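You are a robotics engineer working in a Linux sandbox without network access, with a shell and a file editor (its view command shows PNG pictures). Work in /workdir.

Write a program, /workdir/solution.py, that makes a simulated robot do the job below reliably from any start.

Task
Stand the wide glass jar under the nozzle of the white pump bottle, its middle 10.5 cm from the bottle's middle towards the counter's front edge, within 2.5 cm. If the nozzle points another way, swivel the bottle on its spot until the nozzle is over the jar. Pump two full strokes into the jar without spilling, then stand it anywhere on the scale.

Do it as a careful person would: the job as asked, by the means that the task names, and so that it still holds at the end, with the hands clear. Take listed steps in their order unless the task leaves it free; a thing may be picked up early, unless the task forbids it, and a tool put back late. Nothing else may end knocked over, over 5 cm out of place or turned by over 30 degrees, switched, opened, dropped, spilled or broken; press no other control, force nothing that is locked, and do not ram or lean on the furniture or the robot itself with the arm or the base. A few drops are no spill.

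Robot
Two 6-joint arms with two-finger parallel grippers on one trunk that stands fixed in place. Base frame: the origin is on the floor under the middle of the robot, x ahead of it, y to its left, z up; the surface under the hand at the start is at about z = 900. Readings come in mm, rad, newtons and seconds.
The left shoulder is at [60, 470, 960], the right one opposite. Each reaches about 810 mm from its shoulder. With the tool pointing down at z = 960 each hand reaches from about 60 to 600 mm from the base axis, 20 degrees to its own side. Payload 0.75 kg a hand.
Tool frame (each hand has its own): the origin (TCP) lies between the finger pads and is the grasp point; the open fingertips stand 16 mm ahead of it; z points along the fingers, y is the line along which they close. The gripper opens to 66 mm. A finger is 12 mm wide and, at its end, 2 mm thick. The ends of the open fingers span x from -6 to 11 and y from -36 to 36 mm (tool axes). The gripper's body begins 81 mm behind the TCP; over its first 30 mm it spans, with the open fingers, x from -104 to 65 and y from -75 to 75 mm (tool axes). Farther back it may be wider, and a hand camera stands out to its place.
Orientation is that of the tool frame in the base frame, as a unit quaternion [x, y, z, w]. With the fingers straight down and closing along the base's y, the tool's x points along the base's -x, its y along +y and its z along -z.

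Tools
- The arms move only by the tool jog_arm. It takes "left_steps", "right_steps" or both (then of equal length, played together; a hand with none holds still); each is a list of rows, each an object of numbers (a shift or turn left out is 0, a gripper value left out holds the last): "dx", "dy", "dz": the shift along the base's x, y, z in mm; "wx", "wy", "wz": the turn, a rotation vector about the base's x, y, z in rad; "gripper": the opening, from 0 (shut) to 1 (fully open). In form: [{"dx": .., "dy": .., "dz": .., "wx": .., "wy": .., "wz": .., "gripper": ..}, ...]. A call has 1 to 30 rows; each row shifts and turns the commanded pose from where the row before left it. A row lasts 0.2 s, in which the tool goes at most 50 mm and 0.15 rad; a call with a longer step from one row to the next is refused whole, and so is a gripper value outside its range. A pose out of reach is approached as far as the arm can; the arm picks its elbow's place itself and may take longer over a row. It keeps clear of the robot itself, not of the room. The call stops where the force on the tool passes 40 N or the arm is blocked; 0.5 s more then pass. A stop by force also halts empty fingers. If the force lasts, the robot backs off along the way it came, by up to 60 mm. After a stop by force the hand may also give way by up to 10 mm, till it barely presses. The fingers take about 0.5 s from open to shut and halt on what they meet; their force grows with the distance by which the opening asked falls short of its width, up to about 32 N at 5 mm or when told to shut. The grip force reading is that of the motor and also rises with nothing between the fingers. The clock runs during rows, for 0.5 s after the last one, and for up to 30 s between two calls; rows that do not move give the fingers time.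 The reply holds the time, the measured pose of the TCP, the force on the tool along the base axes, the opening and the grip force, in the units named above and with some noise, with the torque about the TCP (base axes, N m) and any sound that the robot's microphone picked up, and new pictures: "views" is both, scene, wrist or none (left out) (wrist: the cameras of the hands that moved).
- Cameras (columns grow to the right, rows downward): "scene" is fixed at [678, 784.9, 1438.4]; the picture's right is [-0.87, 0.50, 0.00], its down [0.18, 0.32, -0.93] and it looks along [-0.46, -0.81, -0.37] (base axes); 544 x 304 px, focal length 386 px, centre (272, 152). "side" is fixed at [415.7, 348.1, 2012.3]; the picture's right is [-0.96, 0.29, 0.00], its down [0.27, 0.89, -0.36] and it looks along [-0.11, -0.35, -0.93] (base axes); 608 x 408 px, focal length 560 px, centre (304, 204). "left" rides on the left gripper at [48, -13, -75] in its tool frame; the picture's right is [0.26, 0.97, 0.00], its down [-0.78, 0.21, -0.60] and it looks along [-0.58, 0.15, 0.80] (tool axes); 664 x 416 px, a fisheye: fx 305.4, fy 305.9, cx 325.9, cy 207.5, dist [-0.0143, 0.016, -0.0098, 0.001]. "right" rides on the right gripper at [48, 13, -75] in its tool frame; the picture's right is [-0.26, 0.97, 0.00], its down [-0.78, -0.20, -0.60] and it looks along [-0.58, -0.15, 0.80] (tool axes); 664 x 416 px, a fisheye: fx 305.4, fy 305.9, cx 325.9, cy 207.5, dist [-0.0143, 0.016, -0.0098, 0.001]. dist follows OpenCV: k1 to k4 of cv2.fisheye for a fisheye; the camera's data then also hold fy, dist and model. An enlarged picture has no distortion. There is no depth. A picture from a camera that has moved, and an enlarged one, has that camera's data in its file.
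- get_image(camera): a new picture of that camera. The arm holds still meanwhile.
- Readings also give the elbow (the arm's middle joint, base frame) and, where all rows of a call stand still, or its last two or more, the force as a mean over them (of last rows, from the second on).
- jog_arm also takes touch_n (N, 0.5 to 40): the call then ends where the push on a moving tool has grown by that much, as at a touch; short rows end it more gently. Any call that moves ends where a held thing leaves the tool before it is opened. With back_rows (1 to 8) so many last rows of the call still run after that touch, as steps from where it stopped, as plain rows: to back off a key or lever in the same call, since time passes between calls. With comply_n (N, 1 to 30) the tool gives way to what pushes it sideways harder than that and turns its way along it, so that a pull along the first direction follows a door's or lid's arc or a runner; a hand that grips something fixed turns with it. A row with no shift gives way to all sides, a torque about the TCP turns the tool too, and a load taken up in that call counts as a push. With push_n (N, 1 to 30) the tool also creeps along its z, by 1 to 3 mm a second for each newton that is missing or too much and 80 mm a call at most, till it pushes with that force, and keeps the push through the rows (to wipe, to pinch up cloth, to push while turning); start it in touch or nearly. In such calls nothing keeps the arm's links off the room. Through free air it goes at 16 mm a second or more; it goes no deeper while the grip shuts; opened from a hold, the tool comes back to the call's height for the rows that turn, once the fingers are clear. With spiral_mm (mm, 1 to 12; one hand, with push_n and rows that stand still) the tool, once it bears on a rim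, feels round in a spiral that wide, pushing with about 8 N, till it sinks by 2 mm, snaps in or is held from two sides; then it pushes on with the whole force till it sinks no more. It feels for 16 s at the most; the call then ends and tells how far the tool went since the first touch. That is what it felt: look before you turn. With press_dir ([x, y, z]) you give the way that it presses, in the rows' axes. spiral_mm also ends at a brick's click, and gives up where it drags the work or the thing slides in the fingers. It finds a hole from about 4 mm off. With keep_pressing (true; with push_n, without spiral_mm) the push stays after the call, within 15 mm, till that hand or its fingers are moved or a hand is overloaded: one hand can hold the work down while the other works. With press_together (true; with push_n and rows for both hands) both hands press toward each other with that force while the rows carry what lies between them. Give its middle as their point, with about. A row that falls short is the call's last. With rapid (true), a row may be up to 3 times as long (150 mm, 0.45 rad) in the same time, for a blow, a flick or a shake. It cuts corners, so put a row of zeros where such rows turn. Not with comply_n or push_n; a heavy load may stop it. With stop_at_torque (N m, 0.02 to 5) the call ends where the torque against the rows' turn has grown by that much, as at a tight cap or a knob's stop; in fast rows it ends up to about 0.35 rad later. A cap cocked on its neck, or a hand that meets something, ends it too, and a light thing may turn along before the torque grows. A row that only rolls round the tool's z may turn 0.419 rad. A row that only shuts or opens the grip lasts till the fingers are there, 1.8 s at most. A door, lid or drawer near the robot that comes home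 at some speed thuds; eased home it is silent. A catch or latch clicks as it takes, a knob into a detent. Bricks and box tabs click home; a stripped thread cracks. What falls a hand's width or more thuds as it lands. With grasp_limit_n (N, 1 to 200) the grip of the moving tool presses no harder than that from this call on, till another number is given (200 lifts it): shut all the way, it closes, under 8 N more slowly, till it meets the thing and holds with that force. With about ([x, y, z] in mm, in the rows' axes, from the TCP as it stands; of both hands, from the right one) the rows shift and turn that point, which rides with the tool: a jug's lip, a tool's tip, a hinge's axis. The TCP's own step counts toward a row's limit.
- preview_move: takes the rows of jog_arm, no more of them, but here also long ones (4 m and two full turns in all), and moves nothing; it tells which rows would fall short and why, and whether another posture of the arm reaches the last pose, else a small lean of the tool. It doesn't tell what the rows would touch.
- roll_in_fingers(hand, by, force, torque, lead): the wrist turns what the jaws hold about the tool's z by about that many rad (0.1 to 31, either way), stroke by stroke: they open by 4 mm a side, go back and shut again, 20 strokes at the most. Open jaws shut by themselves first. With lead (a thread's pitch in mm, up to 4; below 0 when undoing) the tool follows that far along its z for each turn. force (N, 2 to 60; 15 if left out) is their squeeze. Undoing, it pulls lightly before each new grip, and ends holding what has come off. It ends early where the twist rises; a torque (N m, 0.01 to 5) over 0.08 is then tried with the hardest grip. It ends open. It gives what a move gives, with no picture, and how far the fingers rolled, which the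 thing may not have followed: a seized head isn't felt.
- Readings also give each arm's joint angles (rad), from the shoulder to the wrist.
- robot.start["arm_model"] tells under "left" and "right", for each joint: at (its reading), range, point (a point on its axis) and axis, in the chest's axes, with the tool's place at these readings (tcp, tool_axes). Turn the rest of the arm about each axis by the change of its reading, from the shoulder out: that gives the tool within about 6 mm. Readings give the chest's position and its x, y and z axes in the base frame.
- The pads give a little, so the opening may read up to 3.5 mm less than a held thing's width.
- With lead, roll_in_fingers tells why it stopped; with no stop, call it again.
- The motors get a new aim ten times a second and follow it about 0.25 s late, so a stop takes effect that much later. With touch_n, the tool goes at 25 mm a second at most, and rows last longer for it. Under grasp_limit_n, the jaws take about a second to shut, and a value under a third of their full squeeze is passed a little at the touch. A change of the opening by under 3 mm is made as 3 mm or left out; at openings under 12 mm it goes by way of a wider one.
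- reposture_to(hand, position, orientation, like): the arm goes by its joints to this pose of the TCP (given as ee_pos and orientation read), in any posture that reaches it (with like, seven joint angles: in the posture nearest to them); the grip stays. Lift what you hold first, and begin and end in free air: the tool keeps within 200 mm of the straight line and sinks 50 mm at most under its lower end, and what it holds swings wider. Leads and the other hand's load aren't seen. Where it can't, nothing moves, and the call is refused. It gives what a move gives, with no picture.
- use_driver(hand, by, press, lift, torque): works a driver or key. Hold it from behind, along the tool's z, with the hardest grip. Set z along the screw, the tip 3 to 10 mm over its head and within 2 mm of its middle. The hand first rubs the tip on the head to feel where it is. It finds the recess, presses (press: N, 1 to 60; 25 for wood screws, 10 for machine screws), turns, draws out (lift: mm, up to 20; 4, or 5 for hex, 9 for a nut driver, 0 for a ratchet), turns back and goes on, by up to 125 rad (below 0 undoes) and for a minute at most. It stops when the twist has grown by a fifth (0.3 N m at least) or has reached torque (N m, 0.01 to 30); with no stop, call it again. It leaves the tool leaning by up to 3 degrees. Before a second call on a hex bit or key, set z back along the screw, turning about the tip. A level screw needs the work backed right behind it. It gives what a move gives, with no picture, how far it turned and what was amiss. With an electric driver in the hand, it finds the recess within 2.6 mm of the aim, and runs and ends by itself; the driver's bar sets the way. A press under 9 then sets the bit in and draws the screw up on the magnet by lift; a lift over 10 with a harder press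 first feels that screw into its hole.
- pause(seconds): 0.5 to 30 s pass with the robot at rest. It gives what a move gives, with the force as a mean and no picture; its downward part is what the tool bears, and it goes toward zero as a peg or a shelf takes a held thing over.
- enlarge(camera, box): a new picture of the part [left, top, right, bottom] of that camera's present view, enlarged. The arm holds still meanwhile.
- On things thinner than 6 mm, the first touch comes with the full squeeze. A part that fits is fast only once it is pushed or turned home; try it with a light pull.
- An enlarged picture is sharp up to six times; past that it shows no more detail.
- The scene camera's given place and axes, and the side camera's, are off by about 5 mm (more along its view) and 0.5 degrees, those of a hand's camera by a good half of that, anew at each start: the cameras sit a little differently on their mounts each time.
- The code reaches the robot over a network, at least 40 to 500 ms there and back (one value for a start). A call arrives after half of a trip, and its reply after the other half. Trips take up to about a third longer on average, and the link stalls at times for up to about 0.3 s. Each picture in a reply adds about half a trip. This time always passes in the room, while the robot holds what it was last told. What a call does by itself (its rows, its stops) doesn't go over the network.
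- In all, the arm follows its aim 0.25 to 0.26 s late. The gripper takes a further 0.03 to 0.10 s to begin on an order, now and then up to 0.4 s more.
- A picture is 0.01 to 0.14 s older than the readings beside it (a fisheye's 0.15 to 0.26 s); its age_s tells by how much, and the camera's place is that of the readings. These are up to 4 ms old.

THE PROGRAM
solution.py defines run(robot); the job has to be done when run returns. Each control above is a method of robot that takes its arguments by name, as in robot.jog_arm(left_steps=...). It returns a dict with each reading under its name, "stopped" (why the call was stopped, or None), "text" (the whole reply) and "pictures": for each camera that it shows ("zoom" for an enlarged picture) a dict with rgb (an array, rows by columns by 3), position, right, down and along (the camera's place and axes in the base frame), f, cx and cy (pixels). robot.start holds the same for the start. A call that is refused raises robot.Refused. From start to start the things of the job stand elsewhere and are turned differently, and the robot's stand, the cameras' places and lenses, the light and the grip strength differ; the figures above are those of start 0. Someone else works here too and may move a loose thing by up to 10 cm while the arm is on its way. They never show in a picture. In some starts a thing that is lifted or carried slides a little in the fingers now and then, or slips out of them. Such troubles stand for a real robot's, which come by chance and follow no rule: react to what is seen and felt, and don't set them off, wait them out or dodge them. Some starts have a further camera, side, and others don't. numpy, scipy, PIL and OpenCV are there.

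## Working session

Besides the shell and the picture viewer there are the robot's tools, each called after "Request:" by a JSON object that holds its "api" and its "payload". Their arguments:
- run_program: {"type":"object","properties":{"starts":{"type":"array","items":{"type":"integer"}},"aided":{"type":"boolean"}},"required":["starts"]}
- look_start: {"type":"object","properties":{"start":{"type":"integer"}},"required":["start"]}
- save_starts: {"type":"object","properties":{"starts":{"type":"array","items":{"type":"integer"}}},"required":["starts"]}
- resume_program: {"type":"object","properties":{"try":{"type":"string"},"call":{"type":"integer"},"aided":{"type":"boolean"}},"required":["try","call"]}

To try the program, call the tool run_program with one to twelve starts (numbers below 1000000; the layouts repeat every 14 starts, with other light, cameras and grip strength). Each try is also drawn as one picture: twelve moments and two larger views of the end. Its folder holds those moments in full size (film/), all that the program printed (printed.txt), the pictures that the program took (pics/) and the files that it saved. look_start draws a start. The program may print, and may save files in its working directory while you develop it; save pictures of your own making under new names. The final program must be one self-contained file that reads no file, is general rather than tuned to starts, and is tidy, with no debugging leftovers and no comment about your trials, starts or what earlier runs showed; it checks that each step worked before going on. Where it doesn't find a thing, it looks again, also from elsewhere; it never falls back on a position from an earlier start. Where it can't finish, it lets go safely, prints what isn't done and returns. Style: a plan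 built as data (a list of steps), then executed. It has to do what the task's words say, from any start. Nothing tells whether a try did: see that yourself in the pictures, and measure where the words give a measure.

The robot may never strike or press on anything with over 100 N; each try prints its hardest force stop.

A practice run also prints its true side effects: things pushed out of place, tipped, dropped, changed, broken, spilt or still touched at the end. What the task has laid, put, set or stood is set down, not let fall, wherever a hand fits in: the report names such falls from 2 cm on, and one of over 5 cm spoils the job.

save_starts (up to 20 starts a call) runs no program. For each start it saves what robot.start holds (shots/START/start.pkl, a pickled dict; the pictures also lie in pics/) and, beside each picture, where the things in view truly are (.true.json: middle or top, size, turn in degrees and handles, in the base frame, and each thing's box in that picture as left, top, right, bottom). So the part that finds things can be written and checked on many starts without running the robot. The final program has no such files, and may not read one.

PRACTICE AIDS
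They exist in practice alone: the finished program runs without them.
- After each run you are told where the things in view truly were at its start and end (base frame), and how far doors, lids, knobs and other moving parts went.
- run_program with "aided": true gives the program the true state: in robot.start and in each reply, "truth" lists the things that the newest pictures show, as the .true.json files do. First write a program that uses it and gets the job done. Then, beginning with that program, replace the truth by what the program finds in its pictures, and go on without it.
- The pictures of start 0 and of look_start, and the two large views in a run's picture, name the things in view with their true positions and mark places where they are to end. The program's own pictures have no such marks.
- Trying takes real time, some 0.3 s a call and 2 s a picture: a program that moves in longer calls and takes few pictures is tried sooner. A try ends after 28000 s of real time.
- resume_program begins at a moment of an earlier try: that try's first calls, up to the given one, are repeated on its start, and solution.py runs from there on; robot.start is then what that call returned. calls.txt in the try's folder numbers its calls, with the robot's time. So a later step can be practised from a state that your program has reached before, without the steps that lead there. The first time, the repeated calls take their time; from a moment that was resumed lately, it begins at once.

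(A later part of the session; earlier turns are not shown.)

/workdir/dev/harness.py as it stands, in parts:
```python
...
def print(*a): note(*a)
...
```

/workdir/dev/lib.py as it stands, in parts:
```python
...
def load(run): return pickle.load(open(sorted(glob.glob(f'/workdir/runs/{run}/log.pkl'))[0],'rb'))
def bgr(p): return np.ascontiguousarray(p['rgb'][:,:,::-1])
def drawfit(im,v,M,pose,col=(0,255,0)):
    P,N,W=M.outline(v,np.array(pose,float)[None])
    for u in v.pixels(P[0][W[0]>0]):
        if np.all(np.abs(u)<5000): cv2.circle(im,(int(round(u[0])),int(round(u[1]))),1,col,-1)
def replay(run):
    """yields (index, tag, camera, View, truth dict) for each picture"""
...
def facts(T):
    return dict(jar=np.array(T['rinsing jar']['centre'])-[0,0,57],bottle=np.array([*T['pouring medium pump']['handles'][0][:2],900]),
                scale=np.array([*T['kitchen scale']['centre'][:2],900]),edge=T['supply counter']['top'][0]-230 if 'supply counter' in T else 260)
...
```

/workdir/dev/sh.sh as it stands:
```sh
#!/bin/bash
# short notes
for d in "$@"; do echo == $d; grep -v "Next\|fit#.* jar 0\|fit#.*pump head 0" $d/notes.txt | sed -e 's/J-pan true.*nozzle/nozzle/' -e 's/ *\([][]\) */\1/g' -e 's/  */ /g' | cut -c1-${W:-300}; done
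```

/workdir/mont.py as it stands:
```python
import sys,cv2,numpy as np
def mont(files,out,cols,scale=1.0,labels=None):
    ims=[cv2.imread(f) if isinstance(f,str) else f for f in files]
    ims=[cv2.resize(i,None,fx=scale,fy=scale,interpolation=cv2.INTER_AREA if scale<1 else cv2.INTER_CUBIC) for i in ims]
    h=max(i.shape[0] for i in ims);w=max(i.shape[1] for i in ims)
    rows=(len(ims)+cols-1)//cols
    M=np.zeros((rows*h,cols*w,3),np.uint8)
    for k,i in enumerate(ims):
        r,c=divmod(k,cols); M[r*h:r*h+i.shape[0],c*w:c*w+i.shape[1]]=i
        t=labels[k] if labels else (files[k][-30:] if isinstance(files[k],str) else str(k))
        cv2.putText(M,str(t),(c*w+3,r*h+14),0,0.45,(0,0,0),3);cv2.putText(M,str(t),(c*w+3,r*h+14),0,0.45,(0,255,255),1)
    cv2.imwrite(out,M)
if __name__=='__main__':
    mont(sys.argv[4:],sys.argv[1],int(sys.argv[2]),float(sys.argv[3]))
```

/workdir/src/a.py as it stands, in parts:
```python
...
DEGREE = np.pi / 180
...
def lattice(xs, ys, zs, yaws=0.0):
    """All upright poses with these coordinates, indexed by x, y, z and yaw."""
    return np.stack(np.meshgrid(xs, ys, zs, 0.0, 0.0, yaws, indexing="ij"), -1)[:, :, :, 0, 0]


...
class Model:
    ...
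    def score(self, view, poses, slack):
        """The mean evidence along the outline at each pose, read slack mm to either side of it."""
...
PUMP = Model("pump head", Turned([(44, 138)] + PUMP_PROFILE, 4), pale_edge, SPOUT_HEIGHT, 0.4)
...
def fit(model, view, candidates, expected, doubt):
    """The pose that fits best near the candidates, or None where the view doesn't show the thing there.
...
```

Request:
{"api": "run_program", "payload": {"starts": [39,44,41], "aided": true}}

```text
start 39: the program ran to its end; ended at 181 s after 131 calls; force stops 0; side effects: medium tipped; medium was pushed out of place; picture: runs/021_start39/film.png
truly, at the start (base frame, mm): rinsing jar middle [360.0, -103.0, 957.0], turned -90.0 degrees; supply counter top [540.0, 50.0, 900.0], turned -90.0 degrees; pouring medium pump middle [576.0, 31.0, 1114.0], slid to -0.0 (shut 0.0, open 20.0); kitchen scale pan top [418.0, 267.0, 918.0], turned -90.0 degrees; lid middle [459.0, 423.0, 1041.0], turned -67.0 degrees; lid middle [468.0, 518.0, 1041.0], turned -98.0 degrees; large paint bottle middle [459.0, 423.0, 974.0], turned -67.0 degrees; large paint bottle middle [468.0, 518.0, 974.0], turned -98.0 degrees; lid middle [490.0, 643.0, 1041.0], turned -94.0 degrees; large paint bottle middle [490.0, 643.0, 974.0], turned -94.0 degrees; kitchen scale middle [400.0, 267.0, 909.0], turned -90.0 degrees; kitchen scale tare button middle [314.0, 212.0, 919.0], slid to -0.0 (shut 0.0, open 2.0); painting rag middle [581.0, -511.0, 901.0], its own corners [[410.0, -369.0, 902.0], [439.0, -671.0, 902.0], [742.0, -647.0, 901.0], [713.0, -346.0, 901.0]], 100% lying open; art brush middle [685.0, -269.0, 1026.0], turned -72.0 degrees
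truly, at the end (base frame, mm): rinsing jar middle [360.0, -103.0, 957.0], turned -90.0 degrees; supply counter top [540.0, 50.0, 900.0], turned -90.0 degrees; pouring medium pump middle [714.0, 215.0, 958.0], slid to -0.0 (shut 0.0, open 20.0); kitchen scale pan top [418.0, 267.0, 918.0], turned -90.0 degrees; lid middle [459.0, 423.0, 1041.0], turned -67.0 degrees; kitchen scale tare button middle [314.0, 212.0, 919.0], slid to -0.0 (shut 0.0, open 2.0); kitchen scale middle [400.0, 267.0, 909.0], turned -90.0 degrees; large paint bottle middle [459.0, 423.0, 974.0], turned -67.0 degrees; lid middle [468.0, 518.0, 1041.0], turned -98.0 degrees; pouring medium bottle middle [597.0, 173.0, 946.0], turned -75.0 degrees; art brush middle [685.0, -269.0, 1026.0], turned -72.0 degrees; art brush middle [693.0, -235.0, 1024.0], turned 5.0 degrees; art brush middle [695.0, -262.0, 1026.0], turned -40.0 degrees; art brush middle [700.0, -245.0, 1026.0], turned 8.0 degrees; large paint bottle middle [468.0, 518.0, 974.0], turned -98.0 degrees
truly, parts that move: pouring medium pump slides from 0 (shut) to 20 (open) mm: -0 at the start, -0 to -0 on the way, -0 at the end; kitchen scale tare button slides from 0 (shut) to 2 (open) mm: -0 at the start, -0 to -0 on the way, -0 at the end
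Not done: stand the jar in front of the bottle; swivel the nozzle over the jar; pump two full strokes; stand the jar on the scale.

start 44: the program ran to its end; ended at 464 s after 292 calls; force stops 0; side effects: none; picture: runs/021_start44/film.png
truly, at the start (base frame, mm): rinsing jar middle [331.0, -161.0, 957.0], turned -83.0 degrees; supply counter top [490.0, 0.0, 900.0], turned -90.0 degrees; pouring medium pump middle [511.0, 24.0, 1114.0], slid to -0.0 (shut 0.0, open 20.0); kitchen scale pan top [352.0, 200.0, 918.0], turned -90.0 degrees; lid middle [402.0, 451.0, 1041.0], turned -98.0 degrees; lid middle [392.0, 356.0, 1041.0], turned -67.0 degrees; lid middle [423.0, 576.0, 1041.0], turned -94.0 degrees; large paint bottle middle [402.0, 451.0, 974.0], turned -98.0 degrees; large paint bottle middle [392.0, 356.0, 974.0], turned -67.0 degrees; large paint bottle middle [423.0, 576.0, 974.0], turned -94.0 degrees; painting rag middle [531.0, -561.0, 901.0], its own corners [[360.0, -419.0, 902.0], [389.0, -721.0, 902.0], [692.0, -697.0, 901.0], [663.0, -396.0, 901.0]], 100% lying open; kitchen scale middle [334.0, 200.0, 909.0], turned -90.0 degrees; art brush middle [635.0, -319.0, 1026.0], turned -72.0 degrees; art brush middle [645.0, -312.0, 1026.0], turned -40.0 degrees; kitchen scale tare button middle [248.0, 145.0, 919.0], slid to -0.0 (shut 0.0, open 2.0); art brush middle [643.0, -285.0, 1024.0], turned 5.0 degrees
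truly, at the end (base frame, mm): rinsing jar middle [344.0, 206.0, 975.0], turned -73.0 degrees; supply counter top [490.0, 0.0, 900.0], turned -90.0 degrees; pouring medium pump middle [492.0, 22.0, 1115.0], slid to -0.0 (shut 0.0, open 20.0); kitchen scale pan top [352.0, 200.0, 918.0], turned -90.0 degrees; lid middle [392.0, 356.0, 1041.0], turned -67.0 degrees; lid middle [402.0, 451.0, 1041.0], turned -98.0 degrees; large paint bottle middle [392.0, 356.0, 974.0], turned -67.0 degrees; large paint bottle middle [402.0, 451.0, 974.0], turned -98.0 degrees; kitchen scale tare button middle [248.0, 145.0, 919.0], slid to -0.0 (shut 0.0, open 2.0); kitchen scale middle [334.0, 200.0, 909.0], turned -90.0 degrees; lid middle [423.0, 576.0, 1041.0], turned -94.0 degrees; pouring medium bottle middle [509.0, 24.0, 991.0], turned -82.0 degrees; large paint bottle middle [423.0, 576.0, 974.0], turned -94.0 degrees
truly, parts that move: pouring medium pump slides from 0 (shut) to 20 (open) mm: -0 at the start, -0 to 20 on the way, -0 at the end; kitchen scale tare button slides from 0 (shut) to 2 (open) mm: -0 at the start, -0 to -0 on the way, -0 at the end
The job is done.

start 41: the program ran to its end; ended at 632 s after 369 calls; force stops 0; side effects: none; picture: runs/021_start41/film.png
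truly, at the start (base frame, mm): rinsing jar middle [322.0, -170.0, 957.0], turned -90.0 degrees; supply counter top [490.0, 0.0, 900.0], turned -90.0 degrees; pouring medium pump middle [505.0, 15.0, 1114.0], slid to -0.0 (shut 0.0, open 20.0); kitchen scale pan top [380.0, 200.0, 918.0], turned -90.0 degrees; lid middle [430.0, 451.0, 1041.0], turned -98.0 degrees; lid middle [421.0, 356.0, 1041.0], turned -67.0 degrees; lid middle [452.0, 576.0, 1041.0], turned -94.0 degrees; large paint bottle middle [430.0, 451.0, 974.0], turned -98.0 degrees; large paint bottle middle [421.0, 356.0, 974.0], turned -67.0 degrees; large paint bottle middle [452.0, 576.0, 974.0], turned -94.0 degrees; painting rag middle [531.0, -561.0, 901.0], its own corners [[360.0, -419.0, 902.0], [389.0, -721.0, 902.0], [692.0, -697.0, 901.0], [663.0, -396.0, 901.0]], 100% lying open; kitchen scale middle [362.0, 200.0, 909.0], turned -90.0 degrees; art brush middle [635.0, -319.0, 1026.0], turned -72.0 degrees; art brush middle [645.0, -312.0, 1026.0], turned -40.0 degrees; kitchen scale tare button middle [276.0, 145.0, 919.0], slid to -0.0 (shut 0.0, open 2.0); art brush middle [643.0, -285.0, 1024.0], turned 5.0 degrees
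truly, at the end (base frame, mm): rinsing jar middle [374.0, 207.0, 975.0], turned -84.0 degrees; supply counter top [490.0, 0.0, 900.0], turned -90.0 degrees; pouring medium pump middle [474.0, -19.0, 1115.0], slid to -0.0 (shut 0.0, open 20.0); kitchen scale pan top [380.0, 200.0, 918.0], turned -90.0 degrees; lid middle [421.0, 356.0, 1041.0], turned -67.0 degrees; lid middle [430.0, 451.0, 1041.0], turned -98.0 degrees; large paint bottle middle [421.0, 356.0, 974.0], turned -67.0 degrees; kitchen scale tare button middle [276.0, 145.0, 919.0], slid to -0.0 (shut 0.0, open 2.0); kitchen scale middle [362.0, 200.0, 909.0], turned -90.0 degrees; large paint bottle middle [430.0, 451.0, 974.0], turned -98.0 degrees; pouring medium bottle middle [492.0, -19.0, 991.0], turned -91.0 degrees; lid middle [452.0, 576.0, 1041.0], turned -94.0 degrees
truly, parts that move: pouring medium pump slides from 0 (shut) to 20 (open) mm: -0 at the start, -0 to 20 on the way, -0 at the end; kitchen scale tare button slides from 0 (shut) to 2 (open) mm: -0 at the start, -0 to -0 on the way, -0 at the end; top supply chest drawer slides from 0 (shut) to 475 (open) mm: 0 at the start, 0 to 0 on the way, 0 at the end
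The job is done.
```

```bash
cd /workdir; W=170 dev/sh.sh runs/021_* | grep -v "confirm\|down\|stroke\|took" | cut -c1-170; cat > dev/turns.py <<'E'
import pickle,sys,numpy as np
from scipy.spatial.transform import Rotation
np.set_printoptions(suppress=True,precision=0,linewidth=200)
L=pickle.load(open(f'/workdir/runs/{sys.argv[1]}/log.pkl','rb'))
for i,(t,k,x) in enumerate(L):
    if int(sys.argv[2])<=i<=int(sys.argv[3]) and 'jog' in t:
        h='left' if 'left_steps' in k else 'right'
        p=np.array(x[h+'_ee_pos']); A=Rotation.from_quat(x[h+'_orientation']).as_matrix()
        P=[q for q in x.get('truth') or [] if q['name']=='pouring medium pump']; B=[q for q in x.get('truth') or [] if q['name']=='pouring medium bottle']
        print(i,t[:4],h[0],p,'h%.0f p%.0f r%.0f'%(np.degrees(np.arctan2(A[1,2],A[0,2])),-np.degrees(np.arcsin(A[2,2])),np.degrees(np.arcsin(A[2,1]))),'q5 %.0f'%np.degrees(x[h+'_joint angles'][5]),'w',x[h+'_width'],'F',np.array(x[h+'_contact_force']),P and np.array(P[0]['handles'][0]),B and (np.array(B[0]['centre']),B[0]['tilt'],B[0]['yaw']),'OUT' if 'out of reach' in x['text'] else '',x['stopped'] or '')
E
```

```text
== runs/021_start39
 survey#7 jar[360. -103. 900.]tilt 0 bottle[593. 31.]J-B true[-233. -134.]seen[-236.6 -132.7]nozzle 180/180 front 179[4, 4, 3]
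 survey#31 jar[360. -103. 900.]tilt 0 bottle[510. 79.]J-B true[-150. -182.]seen[-152.8 -182.5]nozzle 228/232 front 179[4, 4, 3]
 survey#57 jar[360. -103. 900.]tilt 0 bottle[485. 100.]J-B true[-125. -203.]seen[-128. -204.4]nozzle 273/273 front 179[4, 4, 3]
Looking again: the bottle is not to be seen.
Looking again: the bottle is not to be seen.
Looking again: the bottle is not to be seen.
Looking again: the bottle is not to be seen.
Looking again: the bottle is not to be seen.
NOW THE JOB
Looking again: the bottle is not to be seen.
Looking again: the bottle is not to be seen.
Looking again: the bottle is not to be seen.
Looking again: the bottle is not to be seen.
Looking again: the bottle is not to be seen.
== runs/021_start41
 survey#7 jar[322. -170. 900.]tilt 0 bottle[522. 15.]J-B true[-200. -185.]seen[-200. -187.8]nozzle 180/180 front 180[4, 4, 3]
 survey#29 jar[322. -170. 900.]tilt 0 bottle[510. 30.]J-B true[-188. -200.]seen[-188.3 -203.1]nozzle 132/130 front 180[4, 4, 3]
 survey#51 jar[322. -170. 900.]tilt 0 bottle[510. 26.]J-B true[-188. -196.]seen[-187.4 -199.2]nozzle 87/87 front 180[4, 4, 3]
 survey#73 jar[322. -170. 900.]tilt 0 bottle[508. 28.]J-B true[-186. -198.]seen[-186.1 -200.9]nozzle 45/43 front 180[4, 4, 3]
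NOW THE JOB
 survey#77 jar[322. -170. 900.]tilt 0 bottle[508. 28.]J-B true[-186. -198.]seen[-186.1 -201.1]nozzle 45/43 front 180[4, 4, 3]
 survey#106 jar[400. 32. 900.]tilt 0 bottle[508. 28.]J-B true[-108. 4.]seen[-107.7 2.]nozzle 45/43 front 180[4, 4, 3]
 survey#128 jar[400. 32. 900.]tilt 0 bottle[515. 9.]J-B true[-115. 23.]seen[-113.3 21.9]nozzle 93/93 front 180[4, 4, 3]
 survey#150 jar[400. 32. 900.]tilt 0 bottle[512. 4.]J-B true[-112. 28.]seen[-111.5 26.6]nozzle 123/121 front 180[4, 4, 3]
 survey#170 jar[400. 32. 900.]tilt 0 bottle[490. -18.]J-B true[-90. 50.]seen[-90.2 48.5]nozzle 123/121 front 180[4, 4, 3]
 survey#174 jar[400. 32. 900.]tilt 0 bottle[490. -18.]J-B true[-90. 50.]seen[-90.3 48.3]nozzle 123/121 front 180[4, 4, 3]
 survey#200 jar[374. -14. 900.]tilt 0 bottle[490. -18.]J-B true[-116. 4.]seen[-115.8 1.9]nozzle 123/121 front 180[4, 4, 3]
 survey#220 jar[374. -14. 900.]tilt 0 bottle[492. -20.]J-B true[-118. 6.]seen[-118.3 4.4]nozzle 147/147 front 180[4, 4, 3]
That did not work: the right arm stopped in row 4 (right hand): the held thing left the tool; the commanded pose is now the measured one.
 survey#241 jar[374. -14. 900.]tilt 0 bottle[495. -17.]J-B true[-121. 3.]seen[-120.8 1.4]nozzle 168/170 front 180[4, 4, 3]
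 survey#267 jar[383. -24. 900.]tilt 0 bottle[495. -17.]J-B true[-112. -7.]seen[-111.4 -9.2]nozzle 168/170 front 180[4, 4, 3]
 survey#286 jar[383. -24. 900.]tilt 0 bottle[492. -19.]J-B true[-109. -5.]seen[-108.5 -7.3]nozzle 180/177 front 180[4, 4, 3]
 survey#339 jar[383. -24. 900.]tilt 0 bottle[492. -19.]J-B true[-109. -5.]seen[-108.1 -5.9]nozzle 180/180 front 180[4, 4, 3]
 survey#370 jar[374. 207. 918.]tilt 0 bottle[492. -19.]J-B true[-118. 226.]seen[-118.4 227.]nozzle 180/180 front 180[4, 4, 3]
The job is done.
== runs/021_start44
 survey#7 jar[331. -161. 900.]tilt 0 bottle[528. 24.]J-B true[-197. -185.]seen[-199.2 -186.4]nozzle 180/180 front 180[4, 4, 3]
 survey#31 jar[331. -161. 900.]tilt 0 bottle[521. 24.]J-B true[-190. -185.]seen[-191.3 -186.]nozzle 231/232 front 180[4, 4, 3]
 survey#55 jar[331. -161. 900.]tilt 0 bottle[526. 21.]J-B true[-195. -182.]seen[-196.7 -183.2]nozzle 276/276 front 180[4, 4, 3]
 survey#79 jar[331. -161. 900.]tilt 0 bottle[521. 24.]J-B true[-190. -185.]seen[-191.9 -186.5]nozzle 324/324 front 180[4, 4, 3]
NOW THE JOB
 survey#83 jar[331. -161. 900.]tilt 0 bottle[521. 24.]J-B true[-190. -185.]seen[-191.5 -186.4]nozzle 324/324 front 180[4, 4, 3]
 survey#114 jar[415. 28. 900.]tilt 0 bottle[521. 24.]J-B true[-106. 4.]seen[-106.7 3.2]nozzle 324/324 front 180[4, 4, 3]
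 fit#117 pump head None
That did not work: the pump head is not where it was.
 survey#126 jar[415. 28. 900.]tilt 0 bottle[521. 24.]J-B true[-106. 4.]seen[-106.3 4.6]nozzle 324/324 front 180[4, 4, 3]
 survey#150 jar[415. 28. 900.]tilt 0 bottle[514. 32.]J-B true[-99. -4.]seen[-99.7 -4.]nozzle 276/280 front 180[4, 4, 3]
 survey#174 jar[415. 28. 900.]tilt 0 bottle[515. 24.]J-B true[-100. 4.]seen[-101.4 3.6]nozzle 228/230 front 180[4, 4, 3]
 fit#177 pump head None
That did not work: the pump head is not where it was.
 survey#186 jar[415. 28. 900.]tilt 0 bottle[515. 24.]J-B true[-100. 4.]seen[-101.4 3.3]nozzle 228/230 front 180[4, 4, 3]
 survey#208 jar[415. 28. 900.]tilt 0 bottle[510. 23.]J-B true[-95. 5.]seen[-95.4 4.9]nozzle 186/187 front 180[4, 4, 3]
 survey#262 jar[415. 28. 900.]tilt 0 bottle[509. 24.]J-B true[-94. 4.]seen[-95.2 3.3]nozzle 186/187 front 180[4, 4, 3]
 survey#293 jar[344. 206. 918.]tilt 0 bottle[509. 24.]J-B true[-165. 182.]seen[-165.5 183.7]nozzle 186/187 front 180[4, 4, 3]
The job is done.
```

View /workdir/runs/021_start39/film.png

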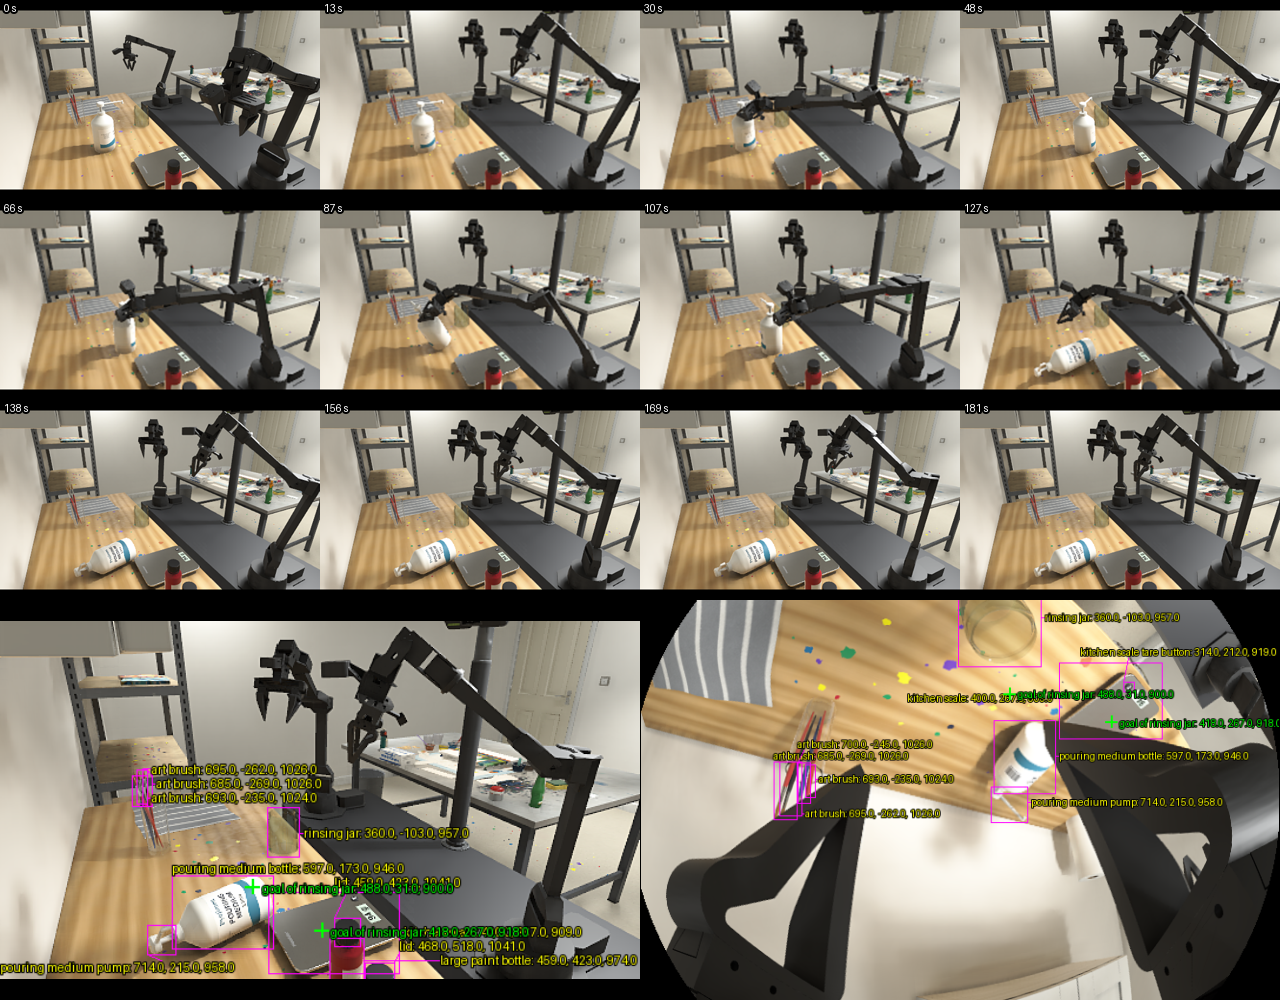

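```bash
cd /workdir; python3 dev/turns.py 021_start39 7 52 | cut -c1-150; echo;  python3 dev/turns.py 021_start41 106 170 | grep turn | cut -c1-150
```

```text
7 away l [ 260.  221. 1268.] h-51 p64 r1 q5 102 w 52.1 F [-5.  7. -9.] [ 593.   31. 1126.] []  
8 away l [ 540.  153. 1108.] h-68 p23 r1 q5 48 w 52.1 F [-15.   4.  -5.] [ 593.   31. 1126.] (array([593.,  31., 991.]), 0, -90.0)  
10 away l [ 578.   89. 1078.] h-68 p21 r-0 q5 43 w 52.1 F [-16.  10.  -3.] [ 593.   31. 1126.] (array([593.,  31., 991.]), 0, -90.0)  
12 away l [ 592.   34. 1071.] h-67 p21 r0 q5 40 w 52.1 F [-17.  13.  -1.] [ 594.   30. 1126.] (array([594.,  30., 991.]), 0, -91.0)  
13 away l [ 593.   31. 1070.] h-68 p21 r1 q5 41 w 52.4 F [-18.  12.  -1.] [ 594.   30. 1126.] (array([594.,  30., 991.]), 0, -91.0)  
14 away l [ 593.   31. 1070.] h-68 p21 r-0 q5 41 w 52.7 F [16. -6. 12.] [ 594.   30. 1126.] (array([594.,  30., 991.]), 0, -91.0)  
15 away l [ 590.   29. 1077.] h-68 p20 r-0 q5 41 w 35.0 F [ 9. -2. 11.] [ 589.   29. 1126.] (array([589.,  29., 991.]), 0, -95.0)  
16 away l [ 585.   25. 1080.] h-59 p20 r2 q5 29 w 32.9 F [ 21. -13.   2.] [ 587.   26. 1126.] (array([587.,  26., 991.]), 0, -87.0)  
17 away l [ 588.   28. 1084.] h-49 p19 r-0 q5 17 w 32.2 F [ 20. -11.   2.] [ 591.   31. 1127.] (array([590.,  27., 992.]), 2, -77.0)  
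18 away l [ 588.   26. 1087.] h-40 p18 r-1 q5 11 w 32.2 F [-4.  0. 12.] [ 594.   31. 1127.] (array([593.,  27., 992.]), 2, -67.0)  
19 away l [ 590.   24. 1086.] h-31 p18 r-2 q5 17 w 31.9 F [-6.  7.  7.] [ 598.   33. 1128.] (array([597.,  27., 993.]), 3, -56.0)  
20 away l [ 589.   27. 1086.] h-21 p19 r-2 q5 30 w 31.6 F [-7.  6.  9.] [ 597.   38. 1128.] (array([596.,  32., 993.]), 2, -45.0)  
21 away l [ 589.   28. 1086.] h-21 p19 r-2 q5 30 w 31.6 F [ 12. -15.  12.] [ 597.   38. 1128.] (array([595.,  33., 993.]), 2, -45.0)  
22 away l [ 589.   30. 1077.] h-20 p21 r-3 q5 30 w 52.1 F [ 6. -8. 11.] [ 595.   32. 1126.] (array([595.,  32., 991.]), 0, -44.0)  
23 away l [ 539.   61. 1074.] h-19 p22 r-4 q5 31 w 52.4 F [ 16. -13.   5.] [ 547.   65. 1126.] (array([547.,  65., 991.]), 0, -44.0)  
24 away l [ 449.   89. 1105.] h-19 p24 r-3 q5 37 w 51.5 F [ 10. -14.  -0.] [ 510.   79. 1126.] (array([510.,  79., 991.]), 0, -41.0)  
25 surv l [ 258.  218. 1261.] h-50 p65 r0 q5 101 w 51.5 F [ -7.   7. -15.] [ 510.   79. 1126.] (array([510.,  79., 991.]), 0, -41.0)  
26 surv l [ 258.  218. 1262.] h-51 p65 r0 q5 101 w 65.7 F [ -6.   7. -16.] [ 510.   79. 1126.] (array([510.,  79., 991.]), 0, -41.0)  
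31 away l [ 258.  218. 1263.] h-51 p65 r0 q5 102 w 51.5 F [-2.  4. -7.] [ 510.   79. 1126.] (array([510.,  79., 991.]), 0, -41.0)  
32 away l [ 462.  206. 1116.] h-69 p33 r1 q5 55 w 51.5 F [-13.   4.  -4.] [ 510.   79. 1126.] (array([510.,  79., 991.]), 0, -41.0)  
34 away l [ 495.  132. 1090.] h-70 p30 r0 q5 46 w 51.5 F [-14.   6.  -3.] [ 510.   79. 1126.] (array([510.,  79., 991.]), 0, -41.0)  
35 away l [ 494.  136. 1076.] h-70 p32 r-0 q5 46 w 51.5 F [ 4. -1.  5.] [ 510.   79. 1126.] (array([510.,  79., 991.]), 0, -41.0)  
36 away l [ 496.  134. 1085.] h-70 p31 r-0 q5 46 w 51.5 F [-12.   4.  -4.] [ 510.   79. 1126.] (array([510.,  79., 991.]), 0, -41.0)  
38 away l [ 508.   80. 1075.] h-69 p31 r0 q5 43 w 51.5 F [-14.  11.  -3.] [ 510.   78. 1126.] (array([510.,  78., 991.]), 0, -41.0)  
39 away l [ 510.   79. 1074.] h-69 p31 r1 q5 42 w 51.8 F [16. -6. 12.] [ 510.   78. 1126.] (array([510.,  78., 991.]), 0, -41.0)  
40 away l [ 506.   81. 1074.] h-69 p32 r0 q5 42 w 52.1 F [19. -8.  3.] [ 507.   80. 1126.] (array([507.,  80., 991.]), 0, -39.0)  
41 away l [ 500.   80. 1082.] h-70 p31 r2 q5 42 w 32.5 F [ 6. -4.  1.] [ 502.   81. 1126.] (array([502.,  81., 991.]), 0, -41.0)  
42 away l [ 513.   66. 1086.] h-61 p30 r1 q5 34 w 31.3 F [-14.  10.   2.] [ 518.   66. 1129.] (array([509.,  70., 994.]), 4, -31.0)  
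43 away l [ 530.   56. 1089.] h-51 p30 r1 q5 27 w 31.3 F [-14.   9.   4.] [ 539.   57. 1130.] (array([522.,  62., 996.]), 7, -21.0)  
44 away l [ 549.   47. 1091.] h-42 p30 r1 q5 27 w 31.3 F [-14.   8.   5.] [ 565.   49. 1130.] (array([534.,  56., 999.]), 13, -12.0)  
45 away l [ 565.   40. 1091.] h-32 p31 r1 q5 32 w 31.6 F [-12.   8.   8.] [ 586.   43. 1128.] (array([ 544.,   50., 1000.]), 18, -1.0)  
46 away l [ 588.   34. 1088.] h-22 p30 r2 q5 41 w 31.6 F [-12.  10.  10.] [ 615.   40. 1123.] (array([ 557.,   45., 1001.]), 26, 12.0)  
47 away l [ 588.   34. 1088.] h-22 p30 r2 q5 41 w 31.6 F [  8. -11.  16.] [ 615.   40. 1123.] (array([ 557.,   45., 1001.]), 26, 12.0)  
48 away l [ 590.   40. 1073.] h-20 p32 r4 q5 42 w 51.8 F [ 4. -5. 10.] [ 613.   59. 1123.] (array([ 556.,   54., 1001.]), 25, 10.0)  
49 away l [ 532.   62. 1065.] h-20 p34 r6 q5 37 w 51.8 F [ 5. -9.  8.] [ 512.   80. 1126.] (array([512.,  80., 991.]), 0, 19.0)  
50 away l [ 453.   99. 1097.] h-18 p36 r8 q5 43 w 51.8 F [ 12. -14.   3.] [ 485.  100. 1126.] (array([485., 100., 991.]), 0, 6.0)  
51 surv l [ 256.  220. 1262.] h-52 p65 r0 q5 102 w 51.8 F [ -6.   7. -16.] [ 485.  100. 1126.] (array([485., 100., 991.]), 0, 6.0)  
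52 surv l [ 256.  221. 1262.] h-51 p66 r0 q5 102 w 65.7 F [ -5.   8. -15.] [ 485.  100. 1126.] (array([485., 100., 991.]), 0, 6.0)  

106 turn r [ 284. -191. 1262.] h51 p65 r-0 q5 102 w 52.1 F [-4. -3. -8.] [ 508.   28. 1126.] (array([508.,  28., 991.]), 0, 133.0)  
107 turn r [ 388.  -47. 1108.] h31 p26 r0 q5 32 w 52.1 F [1. 2. 5.] [ 508.   28. 1126.] (array([508.,  28., 991.]), 0, 133.0)  
109 turn r [ 465.  -17. 1082.] h32 p24 r0 q5 25 w 52.1 F [-10. -11.  -1.] [ 508.   28. 1126.] (array([508.,  28., 991.]), 0, 133.0)  
111 turn r [ 519.   14. 1073.] h31 p24 r-0 q5 26 w 52.1 F [-12. -16.  -3.] [ 508.   28. 1126.] (array([508.,  28., 991.]), 0, 133.0)  
112 turn r [ 519.   16. 1079.] h32 p24 r-0 q5 26 w 31.4 F [-6. -8. -1.] [ 509.   26. 1126.] (array([509.,  26., 991.]), 0, 133.0)  
113 turn r [ 519.   14. 1077.] h40 p24 r0 q5 18 w 31.4 F [12. 20.  1.] [ 510.   24. 1126.] (array([510.,  24., 991.]), 0, 141.0)  
114 turn r [ 519.   17. 1078.] h49 p24 r1 q5 16 w 31.4 F [-19. -14.  -6.] [ 513.   22. 1126.] (array([513.,  22., 991.]), 0, 148.0)  
115 turn r [ 518.   19. 1080.] h59 p23 r1 q5 23 w 31.4 F [-15.  -8.  -3.] [ 515.   22. 1126.] (array([515.,  22., 991.]), 0, 156.0)  
116 turn r [ 518.   16. 1083.] h67 p24 r0 q5 32 w 31.4 F [-15.  -8.  -1.] [ 516.   18. 1126.] (array([516.,  18., 991.]), 0, 165.0)  
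117 turn r [ 519.   16. 1084.] h76 p23 r-0 q5 43 w 31.4 F [-17.  -7.   3.] [ 517.   19. 1126.] (array([517.,  19., 991.]), 0, 173.0)  
118 turn r [ 519.   16. 1084.] h76 p23 r-0 q5 44 w 31.4 F [-4.  3.  0.] [ 517.   19. 1126.] (array([517.,  19., 991.]), 0, 173.0)  
119 turn r [ 520.   13. 1079.] h76 p24 r-3 q5 44 w 52.5 F [11.  8.  5.] [ 517.   19. 1126.] (array([517.,  19., 991.]), 0, 174.0)  
120 turn r [ 507.  -51. 1078.] h76 p25 r-5 q5 45 w 52.5 F [17. 12.  0.] [ 515.    9. 1126.] (array([515.,   9., 991.]), 0, -177.0)  
121 turn r [ 484. -139. 1131.] h76 p25 r-6 q5 55 w 52.5 F [15.  8.  2.] [ 515.    9. 1126.] (array([515.,   9., 991.]), 0, -177.0)  
128 turn r [ 283. -193. 1263.] h51 p65 r0 q5 102 w 52.1 F [-3. -1. -4.] [ 515.    9. 1126.] (array([515.,   9., 991.]), 0, -177.0)  
129 turn r [ 393.  -68. 1112.] h32 p27 r0 q5 31 w 52.1 F [0. 2. 6.] [ 515.    9. 1126.] (array([515.,   9., 991.]), 0, -177.0)  
131 turn r [ 468.  -39. 1081.] h32 p25 r0 q5 23 w 52.1 F [-10. -11.  -0.] [ 515.    9. 1126.] (array([515.,   9., 991.]), 0, -177.0)  
133 turn r [ 523.   -6. 1074.] h31 p26 r-1 q5 25 w 52.1 F [-11. -15.  -4.] [ 515.    9. 1126.] (array([515.,   9., 991.]), 0, -177.0)  
134 turn r [ 524.   -4. 1079.] h31 p25 r-0 q5 25 w 31.7 F [-3. -0.  4.] [ 515.    7. 1126.] (array([515.,   7., 991.]), 0, -177.0)  
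135 turn r [ 523.   -2. 1078.] h40 p25 r0 q5 18 w 31.4 F [13. 19.  2.] [ 515.    8. 1126.] (array([515.,   8., 991.]), 0, -169.0)  
136 turn r [ 523.    4. 1079.] h48 p25 r-0 q5 17 w 31.4 F [-16. -13.  -4.] [ 518.   11. 1127.] (array([519.,  10., 992.]), 1, -162.0)  
137 turn r [ 520.    8. 1082.] h58 p25 r-0 q5 23 w 31.4 F [-13.  -8.  -3.] [ 516.   13. 1127.] (array([519.,  12., 992.]), 1, -154.0)  
138 turn r [ 518.   11. 1084.] h65 p24 r-1 q5 31 w 31.4 F [-13.  -8.  -0.] [ 515.   15. 1127.] (array([519.,  14., 992.]), 2, -146.0)  
139 turn r [ 517.   16. 1086.] h74 p24 r-1 q5 42 w 31.4 F [-12.  -8.   1.] [ 514.   20. 1127.] (array([519.,  19., 992.]), 2, -137.0)  
140 turn r [ 518.   15. 1086.] h74 p24 r-1 q5 42 w 31.4 F [2. 2. 4.] [ 515.   20. 1127.] (array([519.,  19., 992.]), 2, -137.0)  
141 turn r [ 516.   15. 1080.] h74 p25 r-2 q5 42 w 52.5 F [6. 3. 3.] [ 521.   18. 1126.] (array([521.,  18., 991.]), 0, -137.0)  
142 turn r [ 496.  -42. 1077.] h75 p27 r-3 q5 43 w 52.5 F [16. 12.  2.] [ 512.    4. 1126.] (array([512.,   4., 991.]), 0, -149.0)  
143 turn r [ 472. -130. 1130.] h75 p27 r-4 q5 52 w 52.5 F [14.  8.  2.] [ 512.    4. 1126.] (array([512.,   4., 991.]), 0, -149.0)  
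150 turn r [ 283. -192. 1262.] h51 p65 r0 q5 102 w 52.1 F [-2. -1. -3.] [ 512.    4. 1126.] (array([512.,   4., 991.]), 0, -149.0)  
151 turn r [ 410. -101. 1110.] h47 p27 r-0 q5 15 w 52.1 F [-0.  2.  6.] [ 512.    4. 1126.] (array([512.,   4., 991.]), 0, -149.0)  
153 turn r [ 472.  -49. 1078.] h46 p26 r-0 q5 12 w 52.1 F [-11.  -9.  -2.] [ 512.    4. 1126.] (array([512.,   4., 991.]), 0, -149.0)  
155 turn r [ 516.   -6. 1070.] h46 p26 r-0 q5 16 w 52.1 F [-14. -12.  -4.] [ 512.    4. 1126.] (array([512.,   4., 991.]), 0, -149.0)  
156 turn r [ 518.   -4. 1078.] h46 p25 r0 q5 16 w 31.7 F [-6. -4. -0.] [ 512.    3. 1126.] (array([512.,   3., 991.]), 0, -149.0)  
157 turn r [ 521.    1. 1080.] h55 p25 r0 q5 21 w 31.4 F [-15. -12.  -2.] [ 518.    5. 1126.] (array([518.,   4., 991.]), 1, -142.0)  
158 turn r [ 520.    9. 1083.] h64 p25 r-1 q5 30 w 31.4 F [-11. -10.  -0.] [ 517.   13. 1127.] (array([520.,  10., 992.]), 2, -133.0)  
159 turn r [ 517.   19. 1085.] h73 p25 r-0 q5 41 w 31.4 F [-12. -12.   4.] [ 515.   23. 1127.] (array([516.,  21., 992.]), 1, -123.0)  
160 turn r [ 516.   19. 1085.] h74 p25 r-0 q5 41 w 31.4 F [18.  9. 11.] [ 514.   24. 1127.] (array([516.,  21., 992.]), 1, -123.0)  
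161 turn r [ 511.   23. 1082.] h74 p25 r0 q5 41 w 52.5 F [ 1. -1.  3.] [ 517.   20. 1126.] (array([517.,  20., 991.]), 0, -123.0)  
162 turn r [ 485.  -28. 1082.] h76 p26 r1 q5 42 w 52.5 F [17. 13.  3.] [ 490.  -17. 1126.] (array([490., -17., 991.]), 0, -148.0)  
163 turn r [ 461. -116. 1128.] h76 p27 r1 q5 51 w 52.1 F [14.  9.  1.] [ 490.  -18. 1126.] (array([490., -18., 991.]), 0, -149.0)  
```

```bash
cd /workdir; python3 - <<'E'
import glob,re,numpy as np
S=[[],[],[]]
for f in sorted(glob.glob('runs/01[3-9]_*/notes.txt')+glob.glob('runs/02*/notes.txt')):
    k=0
    for l in open(f):
        m=re.match(r'\s+fit#\d+ pump head (\S+)',l)
        if m:
            if k<3: S[k].append(0 if m.group(1)=='None' else float(m.group(1)))
            k+=1
        else: k=0
for s in S: s=np.sort(s); print(len(s),s[:16],np.median(s))
E
cat > dev/t21.py <<'E'
from lib import *
run=sys.argv[1]; sel=[int(x)-1 for x in sys.argv[2].split(',')]; ims=[];lab=[]
for i,tag,c,v,T in replay(run):
    if i in sel:
        J=facts(T)['bottle']; e=np.r_[J,0,0,0]; st=np.linspace(-30,30,13)
        en=PUMP.enough; PUMP.enough=0; p=fit(PUMP,v,lattice(st,st,np.arange(-16,17,4))+e,e,[12,12,12,3*DEGREE,3*DEGREE,0]); PUMP.enough=en
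        im=bgr(v.picture).copy(); raw=im.copy(); drawfit(im,v,PUMP,p); ims+=[raw,im]; lab+=[f'#{i+1}',f'{PUMP.score(v,p,1):.2f} {p[:3]-J} {np.degrees(p[3:5])}']
mont(ims,'v/a.png',4,0.62,lab)
E
grep "pump head" runs/021_start44/notes.txt | cut -c1-120; python3 dev/t21.py 021_start44 117,129,177,189
```

```text
52 [0.   0.   0.42 0.43 0.45 0.46 0.49 0.49 0.5  0.5  0.52 0.53 0.53 0.53
 0.55 0.55] 0.605
50 [0.51 0.52 0.54 0.54 0.55 0.55 0.57 0.57 0.57 0.58 0.59 0.59 0.59 0.6
 0.61 0.61] 0.66
24 [0.   0.   0.43 0.47 0.49 0.5  0.51 0.51 0.51 0.54 0.55 0.55 0.56 0.56
 0.57 0.57] 0.555
    fit#10 pump head 0.69 err [-5.2  4.2 -2.5] lean [ 0.7 -2. ] moved [-5.5  3.3 -2.5]
    fit#12 pump head 0.74 err [-5.6  0.8 -2.2] lean [ 1.2 -2.5] moved [-0.3 -3.5  0.3]
    fit#34 pump head 0.71 err [-4.6  2.5 -2.5] lean [ 0.5 -1.7] moved [-4.   1.6 -2.5]
    fit#36 pump head 0.75 err [-5.4 -0.2 -2.1] lean [ 1.5 -2.3] moved [-0.9 -2.7  0.4]
    fit#58 pump head 0.72 err [-5.7  3.9 -1. ] lean [ 0.8 -1.8] moved [-5.7  3.3 -1. ]
    fit#60 pump head 0.75 err [-5.1  0.1 -1.8] lean [ 1.  -2.3] moved [ 0.6 -3.8 -0.8]
    fit#117 pump head None
That did not work: the pump head is not where it was.
    fit#129 pump head 0.45 err [-2.  -6.6  0.6] lean [ 2.5 -0.2] moved [-2.1 -8.1  0.6]
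    fit#131 pump head 0.66 err [-2.3 -3.9  0. ] lean [ 2.5 -0.7] moved [-0.4  2.8 -0.5]
    fit#153 pump head 0.46 err [-3.5 -6.4  0.4] lean [ 2.3 -0.1] moved [-4.2 -7.6  0.4]
    fit#155 pump head 0.66 err [-2.7 -4.7  0.1] lean [ 2.4 -0.7] moved [ 0.8  1.8 -0.3]
    fit#177 pump head None
That did not work: the pump head is not where it was.
    fit#189 pump head 0.43 err [-1.8 -5.9 -1.4] lean [ 2.1 -0.2] moved [-2.8 -7.1 -1.4]
    fit#191 pump head 0.65 err [-2.7 -3.8 -0.3] lean [ 2.4 -0.9] moved [-0.9  2.1  1.2]
    fit#211 pump head 0.58 err [-5.5  3.   0.5] lean [3.  0.8] moved [-5.4  1.2  0.5]
    fit#213 pump head 0.69 err [ 0.4 -0.4  1.8] lean [ 3.5 -0.8] moved [ 6.  -3.4  1.2]
    fit#215 pump head 0.64 err [1.2 0.8 2.1] lean [ 3.8 -0. ] moved [0.8 1.2 0.3]
```

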